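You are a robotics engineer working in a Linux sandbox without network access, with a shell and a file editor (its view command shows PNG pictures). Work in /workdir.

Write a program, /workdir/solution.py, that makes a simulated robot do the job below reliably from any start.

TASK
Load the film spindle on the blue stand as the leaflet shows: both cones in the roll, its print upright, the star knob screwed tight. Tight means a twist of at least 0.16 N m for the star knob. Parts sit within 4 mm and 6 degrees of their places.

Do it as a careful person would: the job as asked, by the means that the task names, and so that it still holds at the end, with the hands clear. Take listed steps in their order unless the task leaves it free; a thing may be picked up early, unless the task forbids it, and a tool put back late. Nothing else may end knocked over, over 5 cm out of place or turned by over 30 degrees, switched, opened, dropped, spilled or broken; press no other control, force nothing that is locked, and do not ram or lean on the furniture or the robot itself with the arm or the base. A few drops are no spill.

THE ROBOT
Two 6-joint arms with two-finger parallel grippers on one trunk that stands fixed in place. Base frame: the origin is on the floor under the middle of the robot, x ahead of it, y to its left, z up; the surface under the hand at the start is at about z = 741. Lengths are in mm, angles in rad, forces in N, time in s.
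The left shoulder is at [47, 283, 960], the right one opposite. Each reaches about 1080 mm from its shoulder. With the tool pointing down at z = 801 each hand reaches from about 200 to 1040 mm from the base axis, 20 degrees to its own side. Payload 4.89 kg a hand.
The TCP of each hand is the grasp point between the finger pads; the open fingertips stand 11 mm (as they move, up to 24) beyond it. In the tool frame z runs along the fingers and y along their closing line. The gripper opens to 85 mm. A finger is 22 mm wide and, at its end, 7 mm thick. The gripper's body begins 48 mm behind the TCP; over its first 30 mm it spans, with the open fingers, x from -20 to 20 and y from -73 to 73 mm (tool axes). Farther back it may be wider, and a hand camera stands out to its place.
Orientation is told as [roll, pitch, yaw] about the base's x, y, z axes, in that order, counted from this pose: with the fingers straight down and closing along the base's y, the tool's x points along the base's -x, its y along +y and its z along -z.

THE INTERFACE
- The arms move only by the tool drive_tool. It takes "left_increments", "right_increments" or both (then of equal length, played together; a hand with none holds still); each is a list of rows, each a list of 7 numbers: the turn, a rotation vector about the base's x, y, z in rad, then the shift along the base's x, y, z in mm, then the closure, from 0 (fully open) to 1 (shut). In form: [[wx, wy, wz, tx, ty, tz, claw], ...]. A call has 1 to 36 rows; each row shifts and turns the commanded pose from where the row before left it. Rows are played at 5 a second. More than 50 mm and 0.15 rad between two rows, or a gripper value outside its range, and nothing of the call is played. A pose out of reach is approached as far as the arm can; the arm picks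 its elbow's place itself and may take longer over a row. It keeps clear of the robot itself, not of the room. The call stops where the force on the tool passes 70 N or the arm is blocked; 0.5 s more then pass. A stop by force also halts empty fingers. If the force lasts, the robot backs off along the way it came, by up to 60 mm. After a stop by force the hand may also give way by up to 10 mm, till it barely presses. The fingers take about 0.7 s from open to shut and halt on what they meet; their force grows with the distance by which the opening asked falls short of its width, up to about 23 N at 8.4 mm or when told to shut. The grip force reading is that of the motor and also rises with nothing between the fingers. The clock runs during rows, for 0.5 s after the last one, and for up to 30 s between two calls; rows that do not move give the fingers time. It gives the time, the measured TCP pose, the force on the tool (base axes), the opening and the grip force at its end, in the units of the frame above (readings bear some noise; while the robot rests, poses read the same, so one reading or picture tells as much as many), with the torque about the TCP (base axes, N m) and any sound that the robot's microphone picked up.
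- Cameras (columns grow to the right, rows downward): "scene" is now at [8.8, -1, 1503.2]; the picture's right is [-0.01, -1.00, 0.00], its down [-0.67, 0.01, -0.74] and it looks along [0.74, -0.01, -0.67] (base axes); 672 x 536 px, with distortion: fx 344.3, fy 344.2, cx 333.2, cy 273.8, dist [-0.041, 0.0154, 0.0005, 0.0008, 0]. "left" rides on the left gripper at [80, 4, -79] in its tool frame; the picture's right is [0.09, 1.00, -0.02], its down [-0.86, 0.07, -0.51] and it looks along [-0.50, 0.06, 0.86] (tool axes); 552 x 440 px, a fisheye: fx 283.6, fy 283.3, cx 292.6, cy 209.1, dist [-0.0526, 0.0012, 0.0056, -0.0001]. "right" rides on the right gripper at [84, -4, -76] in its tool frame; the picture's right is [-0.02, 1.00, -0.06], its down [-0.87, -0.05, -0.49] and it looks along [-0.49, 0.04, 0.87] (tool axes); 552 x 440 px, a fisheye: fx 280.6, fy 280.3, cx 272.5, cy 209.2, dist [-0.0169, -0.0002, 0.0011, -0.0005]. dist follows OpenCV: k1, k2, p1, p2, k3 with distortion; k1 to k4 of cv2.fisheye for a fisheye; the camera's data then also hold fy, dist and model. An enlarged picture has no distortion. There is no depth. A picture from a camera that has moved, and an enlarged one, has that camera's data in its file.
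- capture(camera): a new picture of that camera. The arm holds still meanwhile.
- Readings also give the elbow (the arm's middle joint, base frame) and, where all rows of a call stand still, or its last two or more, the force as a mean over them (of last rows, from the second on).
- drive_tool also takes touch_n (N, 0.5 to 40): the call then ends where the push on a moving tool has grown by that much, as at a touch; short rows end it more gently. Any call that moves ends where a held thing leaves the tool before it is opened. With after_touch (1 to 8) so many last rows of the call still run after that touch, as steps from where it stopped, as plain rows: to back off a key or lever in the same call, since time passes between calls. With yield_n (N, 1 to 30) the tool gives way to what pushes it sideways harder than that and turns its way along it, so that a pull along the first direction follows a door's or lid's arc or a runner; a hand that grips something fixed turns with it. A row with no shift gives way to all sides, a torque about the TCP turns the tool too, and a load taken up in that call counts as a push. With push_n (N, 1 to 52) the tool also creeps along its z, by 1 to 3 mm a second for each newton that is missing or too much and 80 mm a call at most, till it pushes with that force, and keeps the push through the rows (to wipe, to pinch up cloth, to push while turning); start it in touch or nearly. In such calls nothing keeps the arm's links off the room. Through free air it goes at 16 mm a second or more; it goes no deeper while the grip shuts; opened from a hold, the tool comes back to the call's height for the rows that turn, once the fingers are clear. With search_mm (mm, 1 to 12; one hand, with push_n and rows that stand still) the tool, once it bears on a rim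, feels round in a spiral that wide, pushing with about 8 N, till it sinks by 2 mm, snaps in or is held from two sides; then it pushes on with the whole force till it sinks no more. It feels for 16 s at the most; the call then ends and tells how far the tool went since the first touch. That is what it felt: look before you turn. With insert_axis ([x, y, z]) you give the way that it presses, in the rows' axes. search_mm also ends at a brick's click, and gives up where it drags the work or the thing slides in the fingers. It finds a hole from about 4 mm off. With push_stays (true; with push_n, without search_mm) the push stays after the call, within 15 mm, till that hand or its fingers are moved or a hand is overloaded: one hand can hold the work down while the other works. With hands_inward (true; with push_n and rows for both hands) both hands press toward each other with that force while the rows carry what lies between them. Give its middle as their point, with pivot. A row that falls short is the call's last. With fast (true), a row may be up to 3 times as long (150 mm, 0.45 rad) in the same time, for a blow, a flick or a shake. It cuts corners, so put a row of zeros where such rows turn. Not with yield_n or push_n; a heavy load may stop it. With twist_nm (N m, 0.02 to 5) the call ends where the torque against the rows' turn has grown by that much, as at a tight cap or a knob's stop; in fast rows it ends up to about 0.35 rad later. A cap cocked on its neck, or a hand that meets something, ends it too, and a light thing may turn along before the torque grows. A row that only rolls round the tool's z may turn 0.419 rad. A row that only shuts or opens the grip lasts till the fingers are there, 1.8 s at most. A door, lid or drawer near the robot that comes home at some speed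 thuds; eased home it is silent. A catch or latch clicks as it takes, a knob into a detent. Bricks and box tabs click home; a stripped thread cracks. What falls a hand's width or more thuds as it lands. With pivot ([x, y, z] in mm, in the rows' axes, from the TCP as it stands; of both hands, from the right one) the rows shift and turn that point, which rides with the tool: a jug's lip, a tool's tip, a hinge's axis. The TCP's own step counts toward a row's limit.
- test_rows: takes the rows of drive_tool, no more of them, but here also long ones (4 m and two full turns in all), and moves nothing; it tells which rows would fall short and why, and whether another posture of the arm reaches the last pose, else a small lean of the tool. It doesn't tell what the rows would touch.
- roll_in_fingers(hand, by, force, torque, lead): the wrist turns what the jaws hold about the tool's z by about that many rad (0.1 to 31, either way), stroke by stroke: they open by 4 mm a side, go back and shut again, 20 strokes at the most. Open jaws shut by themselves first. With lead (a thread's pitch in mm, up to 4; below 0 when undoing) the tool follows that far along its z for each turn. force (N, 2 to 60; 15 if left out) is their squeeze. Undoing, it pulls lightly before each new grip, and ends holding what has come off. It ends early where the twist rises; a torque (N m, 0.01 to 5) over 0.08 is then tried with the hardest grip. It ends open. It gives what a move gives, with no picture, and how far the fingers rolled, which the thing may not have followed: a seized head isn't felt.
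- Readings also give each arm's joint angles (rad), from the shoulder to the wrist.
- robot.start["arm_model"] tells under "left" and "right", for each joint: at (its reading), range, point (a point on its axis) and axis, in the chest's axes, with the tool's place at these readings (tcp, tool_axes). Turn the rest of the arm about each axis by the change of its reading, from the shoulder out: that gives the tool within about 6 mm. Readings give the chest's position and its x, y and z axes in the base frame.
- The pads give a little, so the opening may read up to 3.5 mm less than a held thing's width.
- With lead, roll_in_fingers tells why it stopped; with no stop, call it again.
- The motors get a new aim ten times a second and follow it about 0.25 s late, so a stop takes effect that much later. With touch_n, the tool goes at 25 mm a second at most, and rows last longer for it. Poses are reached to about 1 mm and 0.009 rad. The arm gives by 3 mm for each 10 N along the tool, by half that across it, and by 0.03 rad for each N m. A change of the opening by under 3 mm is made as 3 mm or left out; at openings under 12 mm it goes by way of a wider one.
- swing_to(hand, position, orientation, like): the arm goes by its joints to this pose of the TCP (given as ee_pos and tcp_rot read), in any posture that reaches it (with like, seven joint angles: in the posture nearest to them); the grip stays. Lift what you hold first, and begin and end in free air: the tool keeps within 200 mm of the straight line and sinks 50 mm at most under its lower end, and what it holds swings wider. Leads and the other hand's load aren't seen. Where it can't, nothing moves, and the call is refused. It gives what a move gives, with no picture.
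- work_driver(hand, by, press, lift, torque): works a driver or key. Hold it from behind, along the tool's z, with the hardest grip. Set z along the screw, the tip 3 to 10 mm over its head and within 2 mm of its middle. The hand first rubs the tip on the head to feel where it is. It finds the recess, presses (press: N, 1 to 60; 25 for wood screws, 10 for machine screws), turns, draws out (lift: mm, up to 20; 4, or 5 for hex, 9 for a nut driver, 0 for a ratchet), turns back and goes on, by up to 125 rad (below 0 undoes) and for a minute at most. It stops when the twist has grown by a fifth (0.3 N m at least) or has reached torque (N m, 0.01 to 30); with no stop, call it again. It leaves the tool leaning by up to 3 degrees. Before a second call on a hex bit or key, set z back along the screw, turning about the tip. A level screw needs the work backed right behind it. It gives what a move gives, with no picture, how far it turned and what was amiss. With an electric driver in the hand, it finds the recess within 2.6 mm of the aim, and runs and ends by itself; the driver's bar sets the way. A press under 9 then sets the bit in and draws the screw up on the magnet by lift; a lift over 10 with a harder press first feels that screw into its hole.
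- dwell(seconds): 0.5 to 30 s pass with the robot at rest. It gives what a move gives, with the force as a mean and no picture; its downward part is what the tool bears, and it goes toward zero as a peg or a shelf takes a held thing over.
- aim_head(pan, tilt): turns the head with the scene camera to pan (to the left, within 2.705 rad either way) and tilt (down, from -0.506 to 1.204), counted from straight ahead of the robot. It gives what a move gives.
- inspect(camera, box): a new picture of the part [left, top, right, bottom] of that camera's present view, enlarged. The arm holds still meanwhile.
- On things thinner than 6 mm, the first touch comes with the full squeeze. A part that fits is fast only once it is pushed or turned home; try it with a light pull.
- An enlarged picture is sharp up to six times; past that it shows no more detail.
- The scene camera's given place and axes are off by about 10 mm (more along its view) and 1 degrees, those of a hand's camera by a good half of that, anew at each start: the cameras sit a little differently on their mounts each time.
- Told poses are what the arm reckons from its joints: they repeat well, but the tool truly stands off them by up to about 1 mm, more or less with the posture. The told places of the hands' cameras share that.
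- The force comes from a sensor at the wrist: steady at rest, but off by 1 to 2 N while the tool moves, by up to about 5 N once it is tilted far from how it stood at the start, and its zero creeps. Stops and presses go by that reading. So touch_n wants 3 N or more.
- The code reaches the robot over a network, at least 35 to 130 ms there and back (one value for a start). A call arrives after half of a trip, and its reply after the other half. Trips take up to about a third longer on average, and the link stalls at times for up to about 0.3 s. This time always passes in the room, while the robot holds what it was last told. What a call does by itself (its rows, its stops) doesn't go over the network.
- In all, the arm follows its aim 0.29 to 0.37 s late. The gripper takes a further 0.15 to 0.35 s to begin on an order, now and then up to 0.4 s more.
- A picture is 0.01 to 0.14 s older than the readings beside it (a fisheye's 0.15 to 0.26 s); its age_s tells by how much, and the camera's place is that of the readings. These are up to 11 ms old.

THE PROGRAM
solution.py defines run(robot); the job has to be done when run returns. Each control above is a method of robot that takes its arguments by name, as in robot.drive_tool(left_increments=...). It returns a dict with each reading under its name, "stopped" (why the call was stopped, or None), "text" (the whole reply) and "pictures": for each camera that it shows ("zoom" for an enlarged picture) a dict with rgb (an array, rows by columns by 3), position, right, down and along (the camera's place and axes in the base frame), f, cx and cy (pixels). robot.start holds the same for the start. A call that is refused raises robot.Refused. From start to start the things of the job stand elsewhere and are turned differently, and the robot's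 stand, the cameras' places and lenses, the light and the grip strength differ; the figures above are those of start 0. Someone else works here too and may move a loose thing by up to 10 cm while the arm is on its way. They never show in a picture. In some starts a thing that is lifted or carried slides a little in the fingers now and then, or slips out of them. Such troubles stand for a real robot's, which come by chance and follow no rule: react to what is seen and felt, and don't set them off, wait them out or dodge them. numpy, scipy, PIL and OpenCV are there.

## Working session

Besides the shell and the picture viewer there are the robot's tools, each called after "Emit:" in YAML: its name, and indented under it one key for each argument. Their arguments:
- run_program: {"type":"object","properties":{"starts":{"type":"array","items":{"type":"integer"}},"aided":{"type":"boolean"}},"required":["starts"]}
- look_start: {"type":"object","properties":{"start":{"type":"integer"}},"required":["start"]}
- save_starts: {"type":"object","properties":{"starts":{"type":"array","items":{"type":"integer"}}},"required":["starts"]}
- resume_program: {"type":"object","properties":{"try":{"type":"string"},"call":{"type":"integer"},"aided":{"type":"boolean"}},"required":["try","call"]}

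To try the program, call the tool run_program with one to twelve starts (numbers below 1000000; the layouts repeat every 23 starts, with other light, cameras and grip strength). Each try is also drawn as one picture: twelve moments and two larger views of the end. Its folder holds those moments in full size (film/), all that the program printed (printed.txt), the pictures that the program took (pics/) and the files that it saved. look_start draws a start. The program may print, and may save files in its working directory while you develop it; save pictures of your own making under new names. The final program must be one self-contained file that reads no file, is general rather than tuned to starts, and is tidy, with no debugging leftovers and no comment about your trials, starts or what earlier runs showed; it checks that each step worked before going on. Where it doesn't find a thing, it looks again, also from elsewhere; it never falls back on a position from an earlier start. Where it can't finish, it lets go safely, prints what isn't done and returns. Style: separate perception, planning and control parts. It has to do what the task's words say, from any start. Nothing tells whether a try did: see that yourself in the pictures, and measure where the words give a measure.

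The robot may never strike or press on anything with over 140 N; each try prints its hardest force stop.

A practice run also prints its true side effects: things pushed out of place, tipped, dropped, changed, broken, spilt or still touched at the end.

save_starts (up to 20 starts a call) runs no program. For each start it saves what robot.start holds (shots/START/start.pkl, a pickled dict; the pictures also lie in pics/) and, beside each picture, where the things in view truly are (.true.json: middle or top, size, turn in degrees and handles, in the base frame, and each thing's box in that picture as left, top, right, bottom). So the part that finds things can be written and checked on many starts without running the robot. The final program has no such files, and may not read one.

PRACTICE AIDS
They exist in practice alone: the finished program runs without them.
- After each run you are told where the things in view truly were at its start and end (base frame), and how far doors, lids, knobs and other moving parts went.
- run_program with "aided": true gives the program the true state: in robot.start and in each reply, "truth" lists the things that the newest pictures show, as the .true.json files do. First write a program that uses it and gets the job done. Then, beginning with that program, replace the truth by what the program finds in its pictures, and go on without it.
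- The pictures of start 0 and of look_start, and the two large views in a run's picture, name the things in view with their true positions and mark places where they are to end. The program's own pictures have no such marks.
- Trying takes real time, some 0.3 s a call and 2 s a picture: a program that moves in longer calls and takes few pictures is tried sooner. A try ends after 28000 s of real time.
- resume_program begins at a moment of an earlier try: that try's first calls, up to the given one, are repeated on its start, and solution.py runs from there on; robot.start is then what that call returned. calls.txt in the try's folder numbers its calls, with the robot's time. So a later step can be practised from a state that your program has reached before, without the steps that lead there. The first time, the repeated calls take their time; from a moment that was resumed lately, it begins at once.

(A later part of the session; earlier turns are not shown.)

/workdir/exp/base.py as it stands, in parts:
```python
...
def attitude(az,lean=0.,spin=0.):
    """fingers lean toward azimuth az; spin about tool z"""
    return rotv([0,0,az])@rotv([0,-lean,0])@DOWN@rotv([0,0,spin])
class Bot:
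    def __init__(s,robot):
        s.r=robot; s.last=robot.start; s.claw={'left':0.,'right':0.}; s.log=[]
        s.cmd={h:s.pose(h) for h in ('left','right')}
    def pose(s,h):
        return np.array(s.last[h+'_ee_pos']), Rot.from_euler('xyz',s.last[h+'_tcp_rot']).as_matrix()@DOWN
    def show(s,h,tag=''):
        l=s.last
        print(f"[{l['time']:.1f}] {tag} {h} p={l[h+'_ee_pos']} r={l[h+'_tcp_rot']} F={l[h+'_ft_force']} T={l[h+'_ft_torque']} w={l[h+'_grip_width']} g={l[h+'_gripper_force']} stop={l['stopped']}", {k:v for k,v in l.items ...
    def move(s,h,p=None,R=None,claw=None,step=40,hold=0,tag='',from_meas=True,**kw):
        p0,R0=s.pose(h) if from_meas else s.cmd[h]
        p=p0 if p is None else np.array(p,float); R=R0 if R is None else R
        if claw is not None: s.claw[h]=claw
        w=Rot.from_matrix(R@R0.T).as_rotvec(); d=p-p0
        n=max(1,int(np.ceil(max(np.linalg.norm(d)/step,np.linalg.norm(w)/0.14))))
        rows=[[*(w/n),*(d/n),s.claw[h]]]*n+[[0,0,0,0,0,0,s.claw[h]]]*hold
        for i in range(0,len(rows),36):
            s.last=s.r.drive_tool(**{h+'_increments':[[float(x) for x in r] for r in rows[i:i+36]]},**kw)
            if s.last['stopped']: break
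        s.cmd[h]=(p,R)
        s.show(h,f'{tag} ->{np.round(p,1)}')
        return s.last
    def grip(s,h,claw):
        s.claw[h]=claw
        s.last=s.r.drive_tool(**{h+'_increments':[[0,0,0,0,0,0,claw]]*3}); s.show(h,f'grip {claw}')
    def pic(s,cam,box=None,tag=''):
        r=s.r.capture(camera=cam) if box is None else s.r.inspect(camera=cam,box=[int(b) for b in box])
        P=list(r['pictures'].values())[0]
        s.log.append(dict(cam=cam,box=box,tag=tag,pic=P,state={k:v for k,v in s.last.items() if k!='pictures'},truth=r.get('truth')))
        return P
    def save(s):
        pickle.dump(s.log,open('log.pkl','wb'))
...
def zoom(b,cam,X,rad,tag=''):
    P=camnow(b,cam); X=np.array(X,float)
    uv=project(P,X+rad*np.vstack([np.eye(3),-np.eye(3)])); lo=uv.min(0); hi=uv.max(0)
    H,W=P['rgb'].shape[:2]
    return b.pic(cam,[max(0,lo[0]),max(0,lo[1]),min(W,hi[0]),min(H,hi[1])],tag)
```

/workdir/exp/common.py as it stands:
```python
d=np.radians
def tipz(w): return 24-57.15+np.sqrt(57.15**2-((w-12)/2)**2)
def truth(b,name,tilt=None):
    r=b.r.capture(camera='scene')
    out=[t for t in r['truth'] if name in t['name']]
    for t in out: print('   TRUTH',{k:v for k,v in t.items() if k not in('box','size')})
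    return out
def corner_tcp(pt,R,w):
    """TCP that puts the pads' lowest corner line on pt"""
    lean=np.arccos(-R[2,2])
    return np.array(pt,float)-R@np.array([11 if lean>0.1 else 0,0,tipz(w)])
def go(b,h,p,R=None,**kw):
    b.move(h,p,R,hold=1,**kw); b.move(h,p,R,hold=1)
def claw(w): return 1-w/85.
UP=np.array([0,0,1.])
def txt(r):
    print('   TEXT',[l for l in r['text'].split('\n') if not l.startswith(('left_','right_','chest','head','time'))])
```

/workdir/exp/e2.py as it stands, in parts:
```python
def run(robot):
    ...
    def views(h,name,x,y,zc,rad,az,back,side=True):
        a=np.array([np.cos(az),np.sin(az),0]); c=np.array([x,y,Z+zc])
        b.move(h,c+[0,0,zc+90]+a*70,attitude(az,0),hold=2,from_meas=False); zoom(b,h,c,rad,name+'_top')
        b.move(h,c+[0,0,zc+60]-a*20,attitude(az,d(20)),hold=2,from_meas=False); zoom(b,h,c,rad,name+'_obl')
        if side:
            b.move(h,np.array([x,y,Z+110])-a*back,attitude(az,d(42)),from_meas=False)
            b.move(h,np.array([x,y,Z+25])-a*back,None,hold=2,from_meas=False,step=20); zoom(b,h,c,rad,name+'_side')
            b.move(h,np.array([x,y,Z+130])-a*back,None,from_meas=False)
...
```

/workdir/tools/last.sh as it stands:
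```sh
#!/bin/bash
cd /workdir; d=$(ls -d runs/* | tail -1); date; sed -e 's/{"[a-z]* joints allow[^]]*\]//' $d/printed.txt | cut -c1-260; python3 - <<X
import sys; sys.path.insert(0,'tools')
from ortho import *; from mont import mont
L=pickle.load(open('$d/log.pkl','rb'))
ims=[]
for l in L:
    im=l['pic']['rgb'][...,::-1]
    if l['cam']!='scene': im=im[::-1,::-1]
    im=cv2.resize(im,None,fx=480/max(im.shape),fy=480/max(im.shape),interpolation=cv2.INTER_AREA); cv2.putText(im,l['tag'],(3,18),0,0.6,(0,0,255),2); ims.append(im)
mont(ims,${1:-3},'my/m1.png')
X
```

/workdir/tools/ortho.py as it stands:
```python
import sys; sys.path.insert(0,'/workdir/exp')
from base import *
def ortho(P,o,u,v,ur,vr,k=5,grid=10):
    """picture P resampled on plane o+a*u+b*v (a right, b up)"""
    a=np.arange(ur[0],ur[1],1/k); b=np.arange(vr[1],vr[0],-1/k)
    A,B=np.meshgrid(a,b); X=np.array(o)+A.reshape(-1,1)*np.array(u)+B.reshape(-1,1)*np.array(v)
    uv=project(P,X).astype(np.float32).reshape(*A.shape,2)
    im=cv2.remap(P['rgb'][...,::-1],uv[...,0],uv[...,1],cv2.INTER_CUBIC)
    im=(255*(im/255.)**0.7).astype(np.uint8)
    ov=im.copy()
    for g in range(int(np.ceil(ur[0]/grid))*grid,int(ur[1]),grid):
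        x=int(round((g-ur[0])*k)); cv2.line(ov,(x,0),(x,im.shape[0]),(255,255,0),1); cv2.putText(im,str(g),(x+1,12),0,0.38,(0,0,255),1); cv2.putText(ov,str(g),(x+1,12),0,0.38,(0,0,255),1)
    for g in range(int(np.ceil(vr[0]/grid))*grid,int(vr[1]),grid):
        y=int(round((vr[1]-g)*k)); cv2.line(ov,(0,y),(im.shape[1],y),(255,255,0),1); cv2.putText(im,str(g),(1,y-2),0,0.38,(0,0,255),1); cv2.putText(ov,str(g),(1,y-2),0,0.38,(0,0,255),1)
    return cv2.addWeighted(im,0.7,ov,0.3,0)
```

```bash
/workdir/tools/last.sh
```

```text
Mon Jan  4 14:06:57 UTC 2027
[2.5]  ->[798.3 142.4 885.9] left p=[797.0, 142.8, 885.3] r=[0.0, -0.732, -0.701] F=[-0.9, -0.5, -0.4] T=[0.04, -0.12, 0.1] w=51.2 g=0.1 stop=None }
[4.2]  ->[851.9  97.4 885.9] left p=[852.2, 97.1, 887.2] r=[0.004, -0.733, -0.703] F=[-1.1, -0.9, -0.1] T=[0.07, -0.12, 0.13] w=51.2 g=0.1 stop=None }
[5.3]  ->[851.9  97.4 885.9] left p=[852.1, 97.1, 885.0] r=[0.003, -0.733, -0.695] F=[-1.0, -0.5, 0.0] T=[0.06, -0.12, 0.11] w=51.2 g=0.0 stop=None }
[7.4] grip 1.0 left p=[852.1, 97.2, 885.2] r=[-0.003, -0.738, -0.689] F=[-1.4, -0.4, 0.4] T=[0.12, -0.21, 0.15] w=13.2 g=34.5 stop=None }
[9.7]  ->[851.9  97.4 935.9] left p=[852.4, 97.3, 936.4] r=[0.0, -0.731, -0.7] F=[-0.8, -0.9, -2.7] T=[0.06, -0.1, 0.1] w=13.2 g=34.0 stop=None }
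[12.0]  ->[729.9 -20.3 912.9] left p=[729.3, -20.2, 912.7] r=[0.003, -0.733, -0.333] F=[-0.6, -0.7, -1.7] T=[0.11, 0.0, 0.1] w=13.2 g=33.6 stop=None }
[13.1]  ->[729.9 -20.3 912.9] left p=[730.8, -20.1, 912.9] r=[0.003, -0.733, -0.333] F=[-0.7, -0.4, -1.7] T=[0.06, -0.02, 0.08] w=13.2 g=34.0 stop=None }
   TRUTH {'name': 'spindle', 'centre': [735.0, -22.0, 880.0], 'yaw': -57.0, 'tilt': 0, 'foot_top_z': [776.0, 983.0]}
   TRUTH {'name': 'spindle holder', 'centre': [856.0, 94.0, 753.0], 'yaw': -77.0, 'tilt': 0, 'foot_top_z': [741.0, 766.0]}
   TRUTH {'name': 'film spindle leaflet', 'centre': [1120.0, -75.0, 884.0], 'yaw': -91.0, 'tilt': 0, 'foot_top_z': [741.0, 1027.0]}
[16.8]  ->[729.9 -20.3 884.9] left p=[729.7, -20.2, 887.4] r=[0.002, -0.73, -0.331] F=[-0.4, -1.0, -1.4] T=[0.15, -0.05, 0.14] w=13.2 g=34.3 stop=stopped in row 14 (left hand): the force on the tool changed by as much as was asked; the commanded pose now lies 
   TEXT ["left joints allow a turn about the tool's z of: [3.142, -2.967]", "stopped in row 14 (left hand): the force on the tool changed by as much as was asked; the commanded pose now lies on the row's line, as far along as the tool got"]
   TRUTH {'name': 'spindle', 'centre': [734.0, -22.0, 854.0], 'yaw': -57.0, 'tilt': 0, 'foot_top_z': [750.0, 957.0]}
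   TRUTH {'name': 'spindle holder', 'centre': [856.0, 94.0, 753.0], 'yaw': -77.0, 'tilt': 0, 'foot_top_z': [741.0, 766.0]}
   TRUTH {'name': 'film spindle leaflet', 'centre': [1120.0, -75.0, 884.0], 'yaw': -91.0, 'tilt': 0, 'foot_top_z': [741.0, 1027.0]}
[18.9] grip 0.4 left p=[729.0, -20.0, 887.3] r=[-0.01, -0.733, -0.325] F=[-0.6, -1.1, 0.2] T=[0.12, -0.06, 0.14] w=51.2 g=0.1 stop=None }
[20.0]  ->[663.8   2.5 887.9] left p=[663.6, 2.7, 887.5] r=[0.002, -0.731, -0.332] F=[-0.4, -1.4, 0.8] T=[0.2, 0.02, 0.17] w=51.2 g=0.1 stop=None }
   TRUTH {'name': 'spindle', 'centre': [735.0, -22.0, 854.0], 'yaw': -57.0, 'tilt': 0, 'foot_top_z': [750.0, 957.0]}
   TRUTH {'name': 'spindle holder', 'centre': [856.0, 94.0, 753.0], 'yaw': -77.0, 'tilt': 0, 'foot_top_z': [741.0, 766.0]}
   TRUTH {'name': 'loading stand', 'centre': [735.0, -22.0, 754.0], 'yaw': -147.0, 'tilt': 0, 'foot_top_z': [741.0, 768.0]}
[21.6]  ->[648.9 106.4 845.1] left p=[649.0, 106.3, 845.9] r=[0.002, -0.733, -0.441] F=[-0.4, -1.5, 0.6] T=[0.19, 0.01, 0.17] w=69.2 g=0.1 stop=None }
[23.7]  ->[648.9 106.4 765.1] left p=[649.1, 106.2, 765.0] r=[0.002, -0.731, -0.442] F=[-0.8, -1.1, 0.4] T=[0.13, -0.04, 0.15] w=69.2 g=0.0 stop=None }
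[24.8]  ->[648.9 106.4 765.1] left p=[649.0, 106.1, 765.0] r=[0.002, -0.731, -0.433] F=[-0.4, -0.8, 0.7] T=[0.12, 0.03, 0.11] w=69.2 g=0.0 stop=None }
[26.5] grip 1.0 left p=[648.9, 106.0, 765.1] r=[-0.001, -0.735, -0.429] F=[-0.7, -1.4, 0.4] T=[0.12, -0.05, 0.14] w=50.4 g=33.7 stop=None }
   TRUTH {'name': 'brass pulley', 'centre': [654.0, 104.0, 747.0], 'yaw': 145.0, 'tilt': 0, 'foot_top_z': [741.0, 752.0]}
[28.8]  ->[648.9 106.4 795.1] left p=[649.1, 107.1, 794.6] r=[-0.002, -0.733, -0.438] F=[-1.4, -1.0, -1.6] T=[0.1, -0.15, 0.14] w=50.4 g=33.5 stop=None }
[31.3]  ->[ 648.9  106.4 1005.1] left p=[648.6, 106.9, 1005.4] r=[-0.002, -0.733, -0.438] F=[-0.7, -1.1, -1.8] T=[0.12, -0.1, 0.13] w=50.4 g=33.4 stop=None }
[32.8]  ->[ 729.9  -19.6 1005.1] left p=[729.6, -20.1, 1005.3] r=[-0.002, -0.733, -0.429] F=[-1.1, -1.1, -1.1] T=[0.14, -0.08, 0.15] w=50.4 g=33.7 stop=None }
[33.9]  ->[729.9 -19.6 987.1] left p=[730.5, -19.9, 986.7] r=[-0.002, -0.733, -0.438] F=[-1.0, -1.0, -0.7] T=[0.14, -0.03, 0.15] w=50.4 g=33.7 stop=None }
[35.0]  ->[729.9 -19.6 987.1] left p=[729.7, -19.0, 987.3] r=[0.005, -0.73, -0.436] F=[-0.7, -1.2, -1.2] T=[0.16, -0.02, 0.17] w=50.4 g=34.4 stop=None }
   TRUTH {'name': 'brass pulley', 'centre': [734.0, -21.0, 969.0], 'yaw': 145.0, 'tilt': 0, 'foot_top_z': [963.0, 975.0]}
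[38.9]  ->[729.9 -19.6 945.1] left p=[729.9, -19.5, 944.8] r=[0.002, -0.731, -0.438] F=[-1.0, -1.7, -1.0] T=[0.19, -0.06, 0.19] w=50.4 g=33.6 stop=None }
   TEXT ["left joints allow a turn about the tool's z of: [2.967, -2.967]"]
[42.8]  ->[729.9 -19.6 865.1] left p=[730.4, -19.7, 865.2] r=[0.002, -0.731, -0.438] F=[-0.6, -1.4, -0.8] T=[0.18, 0.02, 0.17] w=49.6 g=31.0 stop=None }
   TEXT ["left joints allow a turn about the tool's z of: [2.967, -2.967]"]
[47.0]  ->[729.9 -19.6 793.1] left p=[730.2, -19.4, 797.4] r=[-0.009, -0.737, -0.431] F=[-0.1, -1.5, 0.7] T=[0.15, -0.01, 0.16] w=49.6 g=31.5 stop=stopped in row 15 (left hand): the force on the tool changed by as much as was asked; the commanded pose now lies
   TEXT ["left joints allow a turn about the tool's z of: [2.967, -2.967]", "stopped in row 15 (left hand): the force on the tool changed by as much as was asked; the commanded pose now lies on the row's line, as far along as the tool got"]
   TRUTH {'name': 'brass pulley', 'centre': [735.0, -22.0, 779.0], 'yaw': 140.0, 'tilt': 0, 'foot_top_z': [773.0, 785.0]}
   TRUTH {'name': 'spindle', 'centre': [734.0, -22.0, 854.0], 'yaw': -57.0, 'tilt': 0, 'foot_top_z': [750.0, 957.0]}
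   TRUTH {'name': 'spindle holder', 'centre': [856.0, 94.0, 753.0], 'yaw': -77.0, 'tilt': 0, 'foot_top_z': [741.0, 766.0]}
   TRUTH {'name': 'film spindle leaflet', 'centre': [1120.0, -75.0, 884.0], 'yaw': -91.0, 'tilt': 0, 'foot_top_z': [741.0, 1027.0]}
[49.0] grip 0.18823529411764706 left p=[730.1, -19.4, 797.3] r=[-0.009, -0.737, -0.431] F=[-0.9, -1.3, 0.7] T=[0.17, -0.03, 0.17] w=69.2 g=0.0 stop=None }
   TRUTH {'name': 'brass pulley', 'centre': [735.0, -22.0, 779.0], 'yaw': 140.0, 'tilt': 0, 'foot_top_z': [773.0, 785.0]}
[50.0]  ->[730.1 -19.4 817.3] left p=[729.5, -19.4, 817.5] r=[0.002, -0.733, -0.438] F=[-0.7, -1.3, -0.2] T=[0.13, -0.11, 0.15] w=69.2 g=0.1 stop=None }
[51.3]  ->[666.1  10.2 857.5] left p=[666.3, 10.8, 857.0] r=[0.0, -0.735, -0.438] F=[-0.7, -1.5, -0.2] T=[0.13, -0.08, 0.17] w=69.2 g=0.0 stop=None }
   TRUTH {'name': 'loading stand', 'centre': [735.0, -22.0, 754.0], 'yaw': -147.0, 'tilt': 0, 'foot_top_z': [741.0, 768.0]}
[54.1]  ->[723.4 359.  871.8] left p=[723.1, 358.7, 871.5] r=[0.0, -0.735, -0.171] F=[-0.6, -1.7, 0.2] T=[0.18, -0.07, 0.21] w=69.2 g=0.0 stop=None }
[56.2]  ->[723.4 359.  791.8] left p=[723.2, 358.8, 792.0] r=[0.0, -0.736, -0.171] F=[-0.4, -1.3, 0.5] T=[0.15, 0.0, 0.16] w=69.2 g=0.1 stop=None }
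[57.3]  ->[723.4 359.  791.8] left p=[723.2, 358.9, 792.1] r=[-0.002, -0.728, -0.178] F=[-0.7, -1.0, 0.9] T=[0.11, 0.0, 0.13] w=69.2 g=0.0 stop=None }
[59.2] grip 1.0 left p=[723.2, 358.8, 792.2] r=[-0.002, -0.728, -0.178] F=[0.1, -1.3, 3.7] T=[0.15, -0.02, 0.13] w=46.8 g=33.8 stop=None }
   TRUTH {'name': 'side plate', 'centre': [729.0, 358.0, 760.0], 'yaw': -20.0, 'tilt': 0, 'foot_top_z': [741.0, 778.0]}
   TRUTH {'name': 'side plate', 'centre': [694.0, -397.0, 760.0], 'yaw': -84.0, 'tilt': 180, 'foot_top_z': [741.0, 778.0]}
[61.3]  ->[723.4 359.  821.8] left p=[723.6, 359.2, 821.5] r=[0.0, -0.735, -0.171] F=[-0.5, -1.2, -1.1] T=[0.13, -0.05, 0.14] w=46.8 g=33.5 stop=None }
[63.8]  ->[ 723.4  359.  1031.8] left p=[724.1, 359.0, 1031.3] r=[-0.002, -0.728, -0.178] F=[-1.2, -0.9, -0.8] T=[0.1, -0.09, 0.13] w=46.8 g=33.6 stop=None }
[66.5]  ->[ 729.8  -19.6 1031.8] left p=[730.0, -20.7, 1031.4] r=[0.0, -0.735, -0.433] F=[-0.6, -0.5, -1.1] T=[0.06, -0.06, 0.08] w=46.8 g=33.0 stop=None }
[67.6]  ->[ 729.8  -19.6 1013.8] left p=[729.7, -18.5, 1013.3] r=[0.0, -0.735, -0.431] F=[-1.0, -0.9, -1.3] T=[0.08, -0.12, 0.13] w=46.8 g=33.0 stop=None }
[68.9]  ->[ 729.8  -19.6 1013.8] left p=[729.8, -19.8, 1014.3] r=[0.0, -0.735, -0.44] F=[-1.1, -1.2, -1.1] T=[0.12, -0.11, 0.16] w=46.8 g=32.8 stop=None }
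   TRUTH {'name': 'side plate', 'centre': [735.0, -22.0, 982.0], 'yaw': -35.0, 'tilt': 0, 'foot_top_z': [963.0, 1001.0]}
   TRUTH {'name': 'side plate', 'centre': [694.0, -397.0, 760.0], 'yaw': -84.0, 'tilt': 180, 'foot_top_z': [741.0, 778.0]}
[72.8]  ->[729.8 -19.6 971.8] left p=[729.7, -20.1, 972.7] r=[0.0, -0.735, -0.44] F=[-0.4, -0.5, -1.3] T=[0.04, -0.04, 0.08] w=46.8 g=33.2 stop=None }
   TEXT ["left joints allow a turn about the tool's z of: [2.967, -2.967]"]
[76.9]  ->[729.8 -19.6 891.8] left p=[729.4, -19.9, 890.7] r=[-0.007, -0.728, -0.436] F=[-1.1, -1.6, -1.3] T=[0.15, -0.1, 0.2] w=46.8 g=32.9 stop=None }
   TEXT ["left joints allow a turn about the tool's z of: [2.967, -2.967]"]
[80.3]  ->[729.8 -19.6 830.8] left p=[730.3, -20.2, 835.7] r=[0.007, -0.731, -0.438] F=[-0.5, -0.8, -0.1] T=[0.02, -0.16, 0.12] w=46.8 g=33.2 stop=stopped in row 12 (left hand): the force on the tool changed by as much as was asked; the commanded pose now lies
   TEXT ["left joints allow a turn about the tool's z of: [2.967, -2.967]", "stopped in row 12 (left hand): the force on the tool changed by as much as was asked; the commanded pose now lies on the row's line, as far along as the tool got"]
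   TRUTH {'name': 'side plate', 'centre': [735.0, -22.0, 803.0], 'yaw': -35.0, 'tilt': 0, 'foot_top_z': [784.0, 822.0]}
   TRUTH {'name': 'side plate', 'centre': [694.0, -397.0, 760.0], 'yaw': -84.0, 'tilt': 180, 'foot_top_z': [741.0, 778.0]}
   TRUTH {'name': 'spindle', 'centre': [735.0, -22.0, 854.0], 'yaw': -57.0, 'tilt': 0, 'foot_top_z': [750.0, 957.0]}
   TRUTH {'name': 'spindle holder', 'centre': [856.0, 94.0, 753.0], 'yaw': -77.0, 'tilt': 0, 'foot_top_z': [741.0, 766.0]}
   TRUTH {'name': 'film spindle leaflet', 'centre': [1120.0, -75.0, 884.0], 'yaw': -91.0, 'tilt': 0, 'foot_top_z': [741.0, 1027.0]}
[82.2] grip 0.19999999999999996 left p=[730.2, -20.1, 835.8] r=[0.007, -0.731, -0.438] F=[-1.2, -0.8, -0.1] T=[0.07, -0.14, 0.14] w=68.4 g=0.1 stop=None }
   TRUTH {'name': 'side plate', 'centre': [735.0, -22.0, 803.0], 'yaw': -35.0, 'tilt': 0, 'foot_top_z': [785.0, 822.0]}
   TRUTH {'name': 'side plate', 'centre': [694.0, -397.0, 760.0], 'yaw': -84.0, 'tilt': 180, 'foot_top_z': [741.0, 778.0]}
[83.2]  ->[730.2 -20.1 855.8] left p=[729.4, -19.1, 855.6] r=[-0.003, -0.733, -0.431] F=[-0.9, -1.0, -0.5] T=[0.08, -0.15, 0.14] w=68.4 g=0.1 stop=None }
[84.5]  ->[666.   10.5 895.6] left p=[666.6, 10.2, 895.8] r=[-0.004, -0.735, -0.431] F=[-0.6, -0.9, 0.8] T=[0.13, 0.01, 0.12] w=68.4 g=0.0 stop=None }
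   TRUTH {'name': 'loading stand', 'centre': [735.0, -22.0, 754.0], 'yaw': -147.0, 'tilt': 0, 'foot_top_z': [741.0, 768.0]}
[87.3]  ->[ 560.  300. 1000.] left p=[560.1, 299.5, 1000.0] r=[-0.005, 0.0, -0.009] F=[-0.5, -0.3, -0.2] T=[0.06, -0.09, 0.0] w=85.2 g=0.1 stop=None }
```

View /workdir/my/m1.png

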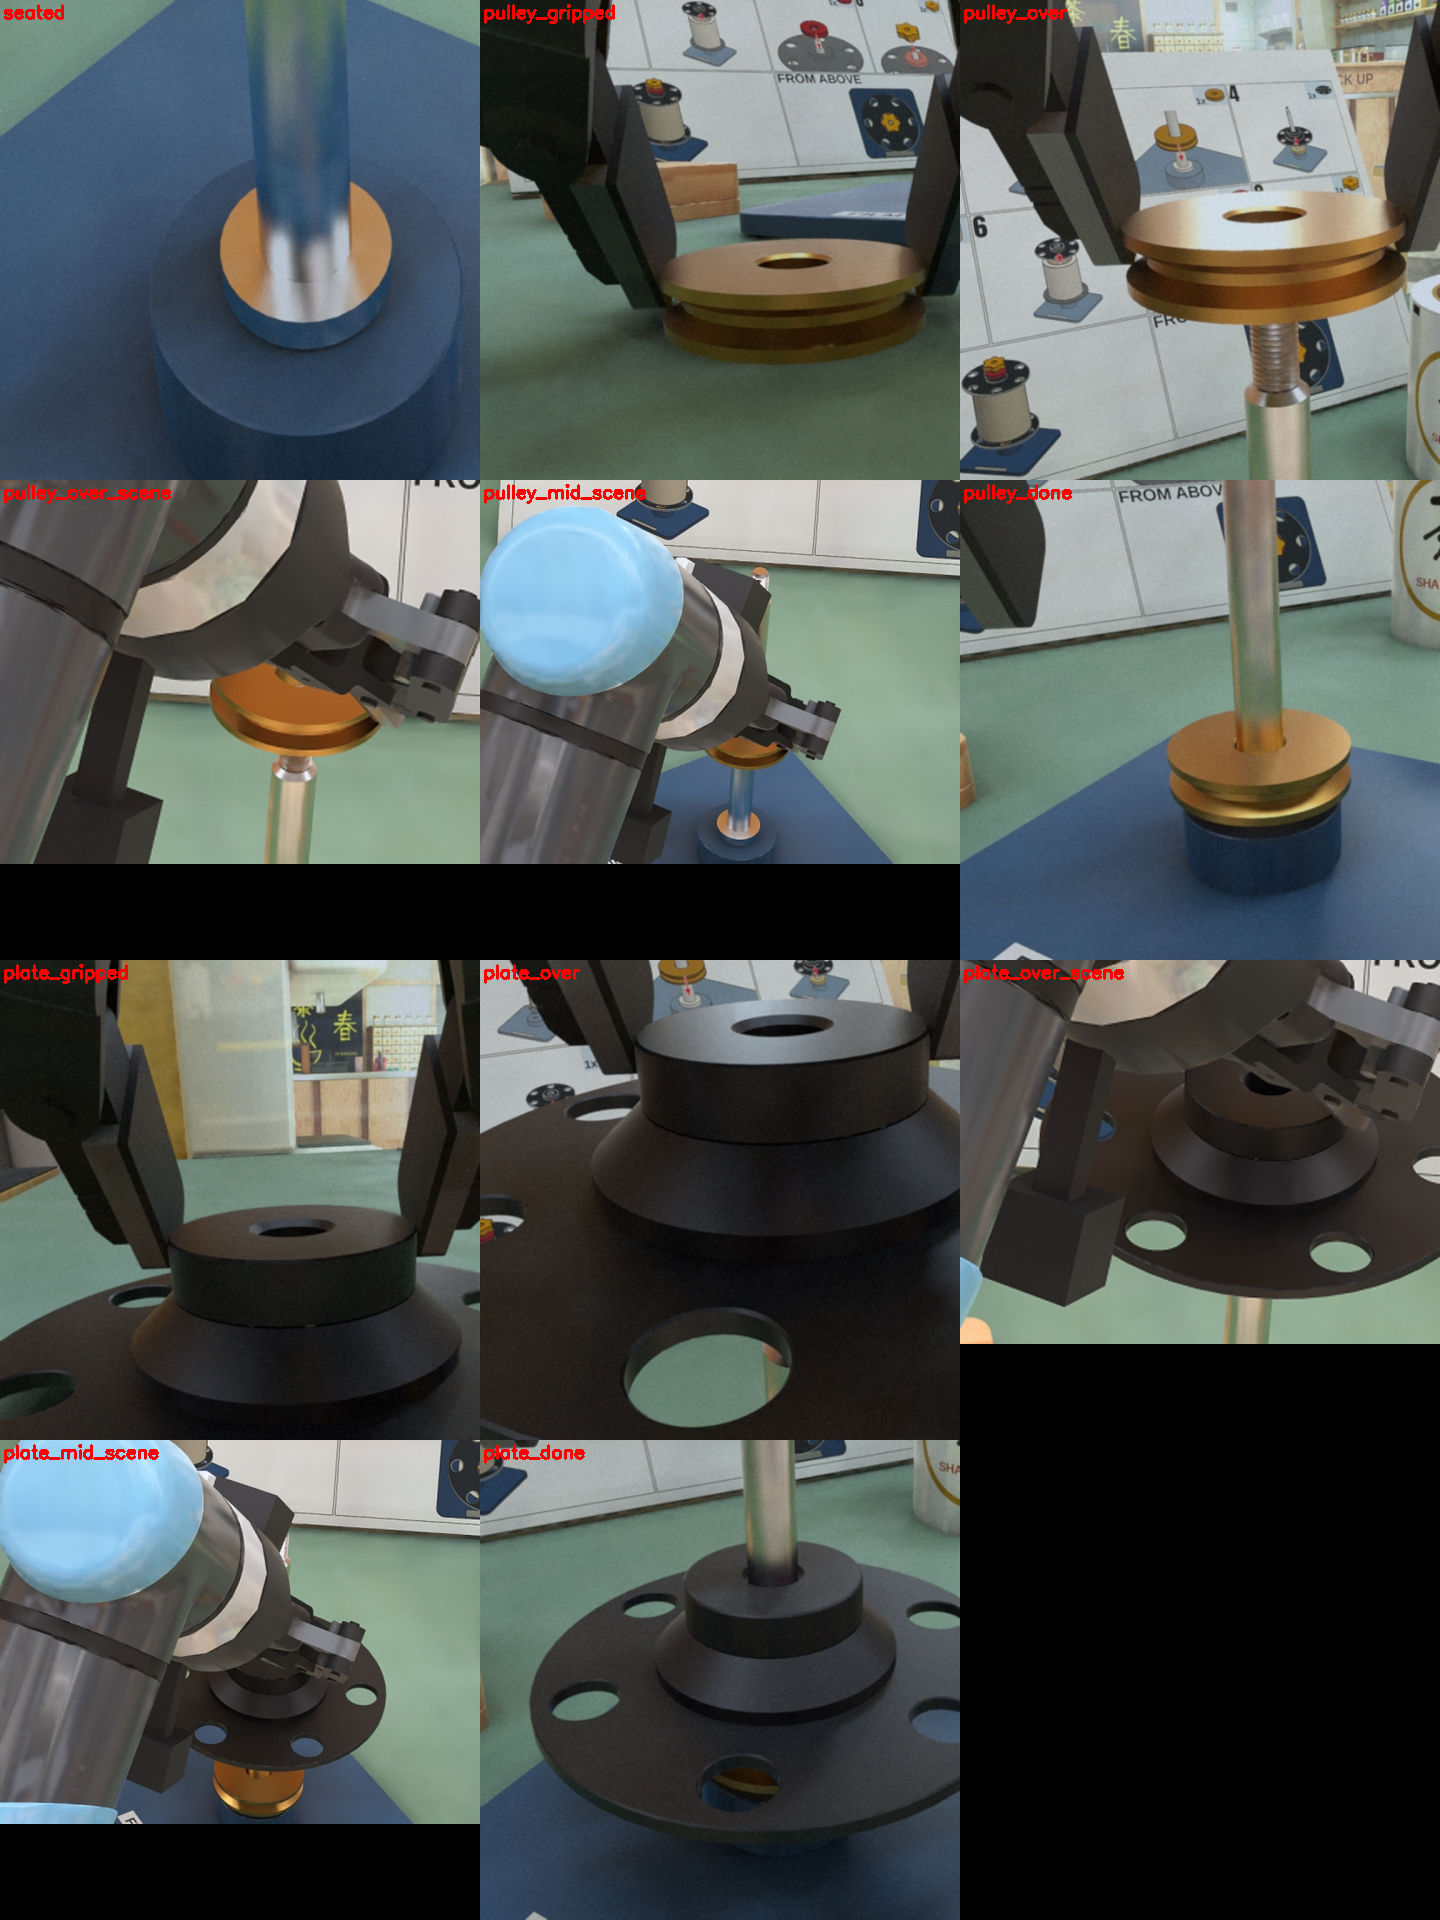

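```bash
cd /workdir; python3 - <<'E'
s=open('exp/base.py').read()
s=s.replace("""stop={l['stopped']}", {k:v for k,v in l.items() if k not in ('text','pictures','truth','stopped','time') and not k.startswith(('left_','right_','chest','head'))})""","""stop={str(l['stopped'])[:70]}", {k:v for k,v in l.items() if k not in ('text','pictures','truth','stopped','time') and not k.startswith(('left_','right_','chest','head','stopped','left j','right j'))})""")
s=s.replace("from_meas=True","from_meas=False").replace("s.cmd[h]=(p,R)","s.cmd[h]=(p,R) if not s.last['stopped'] else (np.r_[p[:2],s.pose(h)[0][2]] if np.linalg.norm(d[:2])<1 else s.pose(h)[0],R if np.linalg.norm(w)<0.02 else s.pose(h)[1])")
open('exp/base.py','w').write(s)
s=open('exp/common.py').read()
s=s.replace("if name in t['name']]","if t['name'].endswith(name) and (tilt is None or abs(t['tilt']-tilt)<60)]").replace("b.move(h,p,R,hold=1,**kw); b.move(h,p,R,hold=1)","b.move(h,p,R,hold=2,**kw)")
s=s.replace("'chest','head','time'","'chest','head','time','stopped','left j','right j'")
open('exp/common.py','w').write(s)
E
cat > exp/e4.py <<'E'
def run(robot):
    b=Bot(robot); Z=741; S=np.array([735,-22,741.])
    try:
        h='right'
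        for lean in (0,20,42):
            R=attitude(0,d(lean)); g=corner_tcp([600,-300,Z],R,51)
            b.move(h,g+UP*15,R,claw=0.4,hold=2); b.move(h,g-UP*6,R,step=1,touch_n=3,tag=f'table touch expected {g[2]:.1f}'); b.move(h,g+UP*40,R)
        az=d(10); R=attitude(az,d(42)); side=R[:,1]*-41.5
        g=corner_tcp(np.array([904,-254,865-24])+side,R,20)
        b.move(h,[600,-300,950],R,claw=claw(40))
        b.move(h,g+UP*60,R); go(b,h,g,R,step=10,touch_n=6); b.grip(h,1); truth(b,'roll'); b.pic(h,tag='roll gripped')
        b.move(h,g+UP*30,R,step=10,hold=3); truth(b,'roll')
        b.move(h,g+UP*240,R,hold=3); b.pic(h,tag='roll up')
        az=d(25); a=np.array([np.cos(az),np.sin(az),0]); R=attitude(az,d(42)); side=R[:,1]*-41.5
        g=corner_tcp(S+UP*100+side,R,20)
        go(b,h,g+UP*240,R); truth(b,'roll'); b.pic(h,tag='roll over')
        b.move(h,g+UP*100,R,step=5,touch_n=5);  b.pic(h,tag='roll mid'); zoom(b,'scene',S+UP*150,130,'mid_scene')
        b.move(h,g+UP*50,R,step=4,touch_n=7); truth(b,'roll'); truth(b,'spindle');  b.pic(h,tag='roll down');zoom(b,'left',S+UP*200,80,'roll down')
        b.grip(h,claw(34)); truth(b,'roll')
        b.move(h,b.pose(h)[0]+UP*80,R,step=10); truth(b,'roll')
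        for name,c,w,zg,seat,tilt in (('plate',[694,-397],42,28,159,180),('disc',[701,-210],42,1,196,None),('knob',[619,-198],37,8,None,None)):
            az=d(20) if name!='knob' else d(174-180+30)
            if name=='knob': az=d(-6)
            R=attitude(az,0); g=corner_tcp([*c,Z+zg],R,w)
            b.move(h,g+UP*250,R,claw=claw(w+18));b.move(h,g+UP*50,R); go(b,h,g,R,step=15); b.grip(h,1.0); truth(b,name,tilt)
            zoom(b,h,[*c,Z+zg+5],45,name+'_gripped')
            b.move(h,g+UP*30,R,step=10,hold=3)
            b.move(h,g+UP*240,R,hold=3)
            g=corner_tcp(S+UP*zg,R,w)
            b.move(h,g+UP*240,R); go(b,h,g+UP*222,R); truth(b,name,tilt); truth(b,'spindle')
            zoom(b,h,S+UP*220,45,name+'_over')
            if seat is None: break
            b.move(h,g+UP*(seat-5),R,step=3,touch_n=6); truth(b,name,tilt)
            b.grip(h,claw(w+18)); truth(b,name,tilt)
            b.move(h,b.pose(h)[0]+UP*60,R)
    finally: b.save()
E
cat exp/base.py exp/common.py exp/e4.py > solution.py; tail -3 runs/007_start52/calls.txt
```

```text
66 84.6 s capture
67 84.7 s inspect
68 87.3 s drive_tool
```

Emit:
resume_program:
  try: "007_start52"
  call: 68
  aided: true

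```text
start 52: the program crashed; ended at 132 s after 24 calls; force stops 0; side effects: fs roll is still touched; picture: runs/008_start52/film.png
truly, at the start (base frame, mm): spindle middle [856.0, 94.0, 852.0], turned -78.0 degrees; brass pulley middle [654.0, 104.0, 747.0], turned 145.0 degrees; side plate middle [729.0, 358.0, 760.0], turned -20.0 degrees; printed film roll middle [904.0, -254.0, 803.0], turned -143.0 degrees; side plate middle [694.0, -397.0, 760.0], turned -84.0 degrees; red brake disc middle [701.0, -210.0, 745.0], turned -157.0 degrees; star knob middle [619.0, -198.0, 751.0], turned 174.0 degrees; spindle holder middle [856.0, 94.0, 753.0], turned -76.0 degrees; loading stand middle [735.0, -22.0, 754.0], turned -147.0 degrees
truly, at the end (base frame, mm): spindle middle [735.0, -22.0, 854.0], turned -57.0 degrees; brass pulley middle [735.0, -22.0, 779.0], turned 140.0 degrees; side plate middle [735.0, -22.0, 803.0], turned -35.0 degrees; printed film roll middle [735.0, -24.0, 900.0], turned -122.0 degrees; side plate middle [694.0, -397.0, 760.0], turned -84.0 degrees; red brake disc middle [701.0, -210.0, 745.0], turned -157.0 degrees; star knob middle [619.0, -198.0, 751.0], turned 174.0 degrees; loading stand middle [735.0, -22.0, 754.0], turned -147.0 degrees; spindle holder middle [856.0, 94.0, 753.0], turned -77.0 degrees; film spindle leaflet middle [1120.0, -75.0, 884.0], turned -91.0 degrees

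[108.2]  ->[ 594.4 -300.   803.6] right p=[593.2, -300.2, 803.9] r=[-0.002, -0.731, 0.0] F=[0.0, -2.1, 0.8] T=[0.25, 0.11, 0.2] w=51.2 g=0.0 stop=None {}
[109.8]  ->[ 600. -300.  950.] right p=[598.9, -299.7, 950.4] r=[0.003, -0.733, 0.171] F=[-0.2, -1.9, 0.8] T=[0.19, 0.09, 0.2] w=40.4 g=0.1 stop=None {}
[112.1]  ->[ 903.5 -296.2  926.1] right p=[902.5, -295.6, 925.9] r=[0.003, -0.73, 0.171] F=[-0.5, -2.0, 0.8] T=[0.22, 0.05, 0.19] w=40.4 g=0.0 stop=None {}
[115.6]  ->[ 903.5 -296.2  866.1] right p=[902.5, -296.0, 866.2] r=[0.003, -0.733, 0.171] F=[-0.1, -2.1, 1.6] T=[0.23, 0.15, 0.22] w=40.4 g=0.1 stop=None {}
[117.5] grip 1 right p=[902.5, -295.8, 866.7] r=[-0.002, -0.733, 0.174] F=[0.3, -1.4, 2.7] T=[0.15, 0.12, 0.28] w=20.4 g=33.7 stop=None {}
   TRUTH {'name': 'printed film roll', 'centre': [901.0, -256.0, 803.0], 'yaw': -137.0, 'tilt': 0, 'foot_top_z': [741.0, 865.0]}
[119.6]  ->[ 903.5 -296.2  896.1] right p=[902.6, -296.1, 895.5] r=[0.002, -0.731, 0.171] F=[0.0, -2.0, -3.6] T=[0.07, 0.11, 0.2] w=20.4 g=33.8 stop=None {}
   TRUTH {'name': 'printed film roll', 'centre': [901.0, -257.0, 832.0], 'yaw': -137.0, 'tilt': 0, 'foot_top_z': [770.0, 894.0]}
[122.2]  ->[ 903.5 -296.2 1106.1] right p=[902.6, -296.4, 1105.9] r=[0.0, -0.731, 0.173] F=[0.1, -1.7, -3.6] T=[0.02, 0.1, 0.18] w=20.4 g=34.1 stop=None {}
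[125.0]  ->[ 745.5  -62.9 1106.1] right p=[744.1, -63.1, 1105.4] r=[0.004, -0.728, 0.435] F=[0.2, -2.0, -3.3] T=[0.04, 0.08, 0.19] w=20.0 g=34.1 stop=None {}
   TRUTH {'name': 'printed film roll', 'centre': [734.0, -24.0, 1040.0], 'yaw': -122.0, 'tilt': 2, 'foot_top_z': [976.0, 1104.0]}
[131.4]  ->[745.5 -62.9 966.1] right p=[744.3, -63.0, 965.6] r=[0.004, -0.728, 0.435] F=[0.0, -2.0, -2.8] T=[-0.01, 0.14, 0.22] w=20.0 g=33.8 stop=None {}
Traceback (most recent call last):
  File "solution.py", line 99, in run
    b.move(h,g+UP*100,R,step=5,touch_n=5);  b.pic(h,tag='roll mid'); zoom(b,'scene',S+UP*150,130,'mid_scene')
                                                                     ~~~~^^^^^^^^^^^^^^^^^^^^^^^^^^^^^^^^^^^^
  File "solution.py", line 62, in zoom
    P=camnow(b,cam); X=np.array(X,float)
  File "solution.py", line 53, in camnow
    P=dict(b.r.start['pictures'][cam])
           ~~~~~~~~~~~~~~~~~~~~~^^^^^
KeyError: 'scene'
```

```bash
/workdir/tools/last.sh 4
```

```text
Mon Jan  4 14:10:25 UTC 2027
[89.8]  ->[ 600.  -300.   776.6] right p=[599.8, -300.2, 776.8] r=[0.0, -0.002, 0.0] F=[-0.3, 0.0, 0.5] T=[0.02, -0.06, 0.02] w=51.2 g=0.1 stop=None {}
[93.9] table touch expected 761.6 ->[ 600.  -300.   755.6] right p=[599.8, -300.2, 761.6] r=[0.0, 0.0, 0.0] F=[0.2, 0.4, 0.6] T=[-0.04, 0.02, 0.02] w=51.2 g=0.1 stop=stopped in row 17 (right hand): the force on the tool changed by as mu {}
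[94.8]  ->[ 600.  -300.   801.6] right p=[599.6, -300.2, 801.7] r=[0.0, -0.002, 0.0] F=[-0.1, -0.1, -0.4] T=[0.03, 0.01, 0.01] w=51.2 g=0.1 stop=None {}
[96.5]  ->[ 603.3 -300.   779.1] right p=[602.7, -299.8, 778.5] r=[0.002, -0.347, 0.0] F=[-0.2, -0.5, 1.0] T=[0.1, 0.07, 0.04] w=51.2 g=0.0 stop=None {}
[100.5] table touch expected 764.1 ->[ 603.3 -300.   758.1] right p=[602.6, -299.8, 764.2] r=[0.0, -0.347, 0.0] F=[0.1, -0.7, 0.9] T=[0.12, 0.08, 0.09] w=51.2 g=0.0 stop=stopped in row 17 (right hand): the force on the tool changed by as mu {}
[101.4]  ->[ 603.3 -300.   804.1] right p=[602.6, -300.0, 803.4] r=[0.002, -0.347, 0.0] F=[0.1, -0.5, 0.1] T=[0.09, 0.04, 0.02] w=51.2 g=0.1 stop=None {}
[103.1]  ->[ 594.4 -300.   778.6] right p=[594.2, -299.9, 778.9] r=[-0.004, -0.731, 0.0] F=[-0.3, -1.9, 1.8] T=[0.24, 0.2, 0.21] w=51.2 g=0.1 stop=None {}
[107.3] table touch expected 763.6 ->[ 594.4 -300.   757.6] right p=[593.8, -300.2, 763.7] r=[-0.002, -0.731, 0.0] F=[0.3, -1.9, 2.0] T=[0.26, 0.16, 0.21] w=51.2 g=0.6 stop=stopped in row 18 (right hand): the force on the tool changed by as mu {}
[108.2]  ->[ 594.4 -300.   803.6] right p=[593.2, -300.2, 803.9] r=[-0.002, -0.731, 0.0] F=[0.0, -2.1, 0.8] T=[0.25, 0.11, 0.2] w=51.2 g=0.0 stop=None {}
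[109.8]  ->[ 600. -300.  950.] right p=[598.9, -299.7, 950.4] r=[0.003, -0.733, 0.171] F=[-0.2, -1.9, 0.8] T=[0.19, 0.09, 0.2] w=40.4 g=0.1 stop=None {}
[112.1]  ->[ 903.5 -296.2  926.1] right p=[902.5, -295.6, 925.9] r=[0.003, -0.73, 0.171] F=[-0.5, -2.0, 0.8] T=[0.22, 0.05, 0.19] w=40.4 g=0.0 stop=None {}
[115.6]  ->[ 903.5 -296.2  866.1] right p=[902.5, -296.0, 866.2] r=[0.003, -0.733, 0.171] F=[-0.1, -2.1, 1.6] T=[0.23, 0.15, 0.22] w=40.4 g=0.1 stop=None {}
[117.5] grip 1 right p=[902.5, -295.8, 866.7] r=[-0.002, -0.733, 0.174] F=[0.3, -1.4, 2.7] T=[0.15, 0.12, 0.28] w=20.4 g=33.7 stop=None {}
   TRUTH {'name': 'printed film roll', 'centre': [901.0, -256.0, 803.0], 'yaw': -137.0, 'tilt': 0, 'foot_top_z': [741.0, 865.0]}
[119.6]  ->[ 903.5 -296.2  896.1] right p=[902.6, -296.1, 895.5] r=[0.002, -0.731, 0.171] F=[0.0, -2.0, -3.6] T=[0.07, 0.11, 0.2] w=20.4 g=33.8 stop=None {}
   TRUTH {'name': 'printed film roll', 'centre': [901.0, -257.0, 832.0], 'yaw': -137.0, 'tilt': 0, 'foot_top_z': [770.0, 894.0]}
[122.2]  ->[ 903.5 -296.2 1106.1] right p=[902.6, -296.4, 1105.9] r=[0.0, -0.731, 0.173] F=[0.1, -1.7, -3.6] T=[0.02, 0.1, 0.18] w=20.4 g=34.1 stop=None {}
[125.0]  ->[ 745.5  -62.9 1106.1] right p=[744.1, -63.1, 1105.4] r=[0.004, -0.728, 0.435] F=[0.2, -2.0, -3.3] T=[0.04, 0.08, 0.19] w=20.0 g=34.1 stop=None {}
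   TRUTH {'name': 'printed film roll', 'centre': [734.0, -24.0, 1040.0], 'yaw': -122.0, 'tilt': 2, 'foot_top_z': [976.0, 1104.0]}
[131.4]  ->[745.5 -62.9 966.1] right p=[744.3, -63.0, 965.6] r=[0.004, -0.728, 0.435] F=[0.0, -2.0, -2.8] T=[-0.01, 0.14, 0.22] w=20.0 g=33.8 stop=None {}
Traceback (most recent call last):
  File "solution.py", line 99, in run
    b.move(h,g+UP*100,R,step=5,touch_n=5);  b.pic(h,tag='roll mid'); zoom(b,'scene',S+UP*150,130,'mid_scene')
                                                                     ~~~~^^^^^^^^^^^^^^^^^^^^^^^^^^^^^^^^^^^^
  File "solution.py", line 62, in zoom
    P=camnow(b,cam); X=np.array(X,float)
  File "solution.py", line 53, in camnow
    P=dict(b.r.start['pictures'][cam])
           ~~~~~~~~~~~~~~~~~~~~~^^^^^
KeyError: 'scene'
```

View /workdir/my/m1.png

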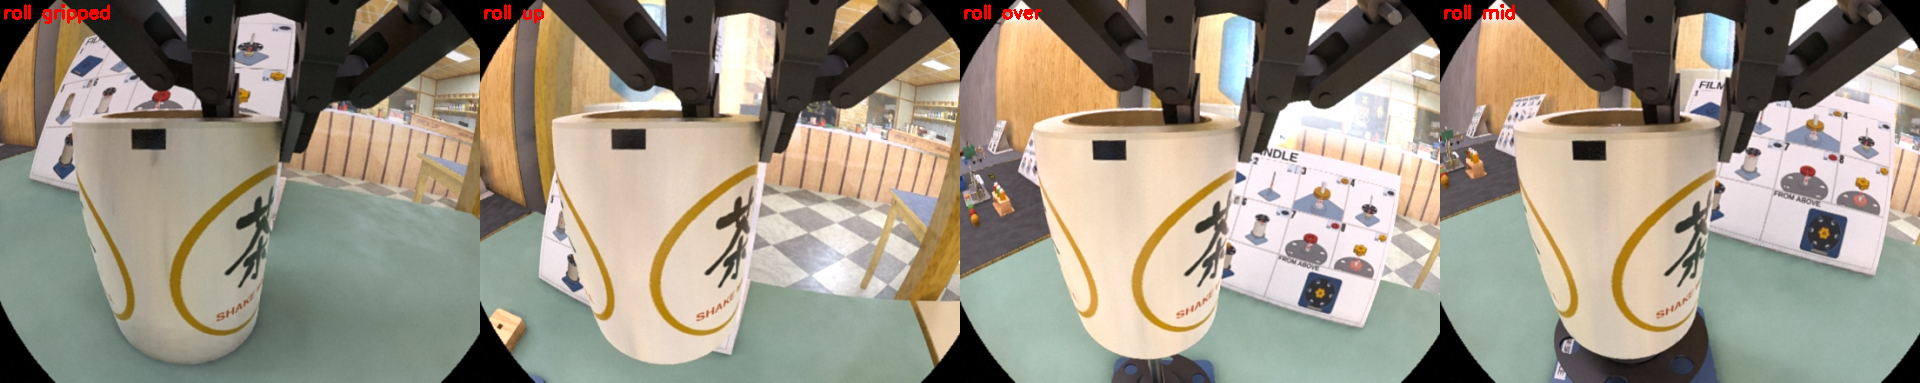

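```bash
cd /workdir; python3 - <<'E'
s=open('exp/base.py').read()
s=s.replace("        s.cmd={h:s.pose(h)","        for c in ('scene','left','right'):\n            if c not in robot.start['pictures']: robot.start['pictures'][c]=robot.capture(camera=c)['pictures'][c]\n        if 'left_ee_pos' not in s.last:\n            s.last=robot.dwell(seconds=0.5); robot.start.update({k:v for k,v in s.last.items() if k!='pictures'})\n        s.cmd={h:s.pose(h)")
open('exp/base.py','w').write(s)
s=open('exp/e4.py').read()
i=s.index("        for lean in"); j=s.index("        az=d(25)")
s=s[:i]+"        b.claw[h]=1\n"+s[j:]
s=s.replace("        go(b,h,g+UP*240,R); truth(b,'roll'); b.pic(h,tag='roll over')\n","")
open('exp/e5.py','w').write(s)
E
cat exp/base.py exp/common.py exp/e5.py > solution.py; tail -3 runs/008_start52/calls.txt
```

```text
90 125.1 s capture
91 131.4 s drive_tool
92 131.5 s capture
```

Emit:
resume_program:
  try: "008_start52"
  call: 91
  aided: true

```text
start 52: the program ran to its end; ended at 201 s after 64 calls; force stops 0; side effects: fs knob is still touched; picture: runs/009_start52/film.png
truly, at the start (base frame, mm): spindle middle [856.0, 94.0, 852.0], turned -78.0 degrees; brass pulley middle [654.0, 104.0, 747.0], turned 145.0 degrees; side plate middle [729.0, 358.0, 760.0], turned -20.0 degrees; printed film roll middle [904.0, -254.0, 803.0], turned -143.0 degrees; side plate middle [694.0, -397.0, 760.0], turned -84.0 degrees; red brake disc middle [701.0, -210.0, 745.0], turned -157.0 degrees; star knob middle [619.0, -198.0, 751.0], turned 174.0 degrees; spindle holder middle [856.0, 94.0, 753.0], turned -76.0 degrees; loading stand middle [735.0, -22.0, 754.0], turned -147.0 degrees
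truly, at the end (base frame, mm): 
.354] F=[0.0, 0.3, 0.3] T=[-0.03, 0.01, 0.02] w=60.8 g=0.2 stop=None {}
[171.0] grip 1.0 right p=[700.5, -210.3, 764.2] r=[-0.002, 0.0, 0.354] F=[0.0, -0.1, 0.5] T=[0.03, -0.01, 0.03] w=41.6 g=33.3 stop=None {}
[173.1]  ->[ 701. -210.  794.] right p=[700.2, -210.4, 794.1] r=[-0.002, 0.0, 0.354] F=[-0.5, 0.3, -0.4] T=[-0.04, -0.06, -0.01] w=41.6 g=33.5 stop=None {}
[175.6]  ->[ 701. -210. 1004.] right p=[700.5, -210.5, 1004.3] r=[-0.002, 0.0, 0.354] F=[-0.3, 0.4, -0.4] T=[-0.07, -0.06, -0.02] w=41.6 g=33.4 stop=None {}
[177.2]  ->[ 735.  -22. 1004.] right p=[734.2, -22.3, 1003.6] r=[-0.002, 0.002, 0.354] F=[-0.5, -0.3, -0.4] T=[0.06, -0.11, 0.03] w=41.6 g=33.5 stop=None {}
[178.6]  ->[735. -22. 986.] right p=[734.4, -22.0, 986.3] r=[-0.002, 0.0, 0.354] F=[-0.3, 0.3, 0.2] T=[-0.05, -0.04, 0.02] w=41.6 g=33.5 stop=None {}
[181.7]  ->[735. -22. 955.] right p=[734.2, -22.4, 955.3] r=[-0.002, 0.0, 0.354] F=[-0.3, 0.1, 0.1] T=[-0.02, -0.04, 0.03] w=41.6 g=33.8 stop=None {}
[183.5] grip 0.2941176470588235 right p=[734.2, -22.4, 955.5] r=[-0.002, 0.0, 0.354] F=[-0.6, 0.1, 0.5] T=[-0.03, -0.09, 0.03] w=60.8 g=0.0 stop=None {}
[184.7]  ->[ 734.2  -22.4 1015.5] right p=[733.4, -22.5, 1015.7] r=[-0.002, 0.0, 0.354] F=[-0.2, 0.3, -0.7] T=[-0.02, -0.02, -0.01] w=60.8 g=0.1 stop=None {}
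[186.6]  ->[ 619.  -198.  1021.6] right p=[618.1, -198.4, 1021.5] r=[0.003, 0.0, -0.101] F=[0.0, 0.4, -0.4] T=[-0.08, 0.01, 0.01] w=55.6 g=0.0 stop=None {}
[188.3]  ->[ 619.  -198.   821.6] right p=[617.9, -198.4, 821.9] r=[0.0, 0.002, -0.1] F=[-0.2, 0.3, 0.4] T=[-0.01, -0.04, 0.05] w=55.6 g=0.0 stop=None {}
[190.2]  ->[ 619.  -198.   771.6] right p=[618.1, -198.2, 771.5] r=[0.0, 0.0, -0.1] F=[-0.3, -0.1, 0.3] T=[0.0, -0.05, 0.02] w=55.6 g=0.1 stop=None {}
[192.5] grip 1.0 right p=[618.2, -198.2, 771.6] r=[0.0, 0.0, -0.1] F=[-0.5, 0.0, 0.2] T=[-0.02, -0.09, 0.02] w=41.2 g=33.8 stop=None {}
[194.6]  ->[ 619.  -198.   801.6] right p=[618.4, -198.4, 801.6] r=[0.0, 0.0, -0.1] F=[-0.2, 0.3, -0.5] T=[-0.05, -0.02, 0.0] w=41.2 g=33.4 stop=None {}
[197.1]  ->[ 619.  -198.  1011.6] right p=[618.1, -198.4, 1011.8] r=[0.0, 0.0, -0.1] F=[-0.4, -0.1, -0.7] T=[0.01, -0.05, 0.0] w=41.2 g=33.7 stop=None {}
[199.0]  ->[ 735.   -22.  1011.6] right p=[734.0, -22.6, 1011.8] r=[0.0, 0.002, -0.1] F=[-0.5, -0.2, -0.5] T=[0.04, -0.1, -0.02] w=41.2 g=33.6 stop=None {}
[200.3]  ->[735.  -22.  993.6] right p=[734.2, -22.3, 994.3] r=[0.0, 0.0, -0.1] F=[-0.4, 0.0, 0.4] T=[0.01, -0.08, 0.02] w=41.2 g=33.8 stop=None {}
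```

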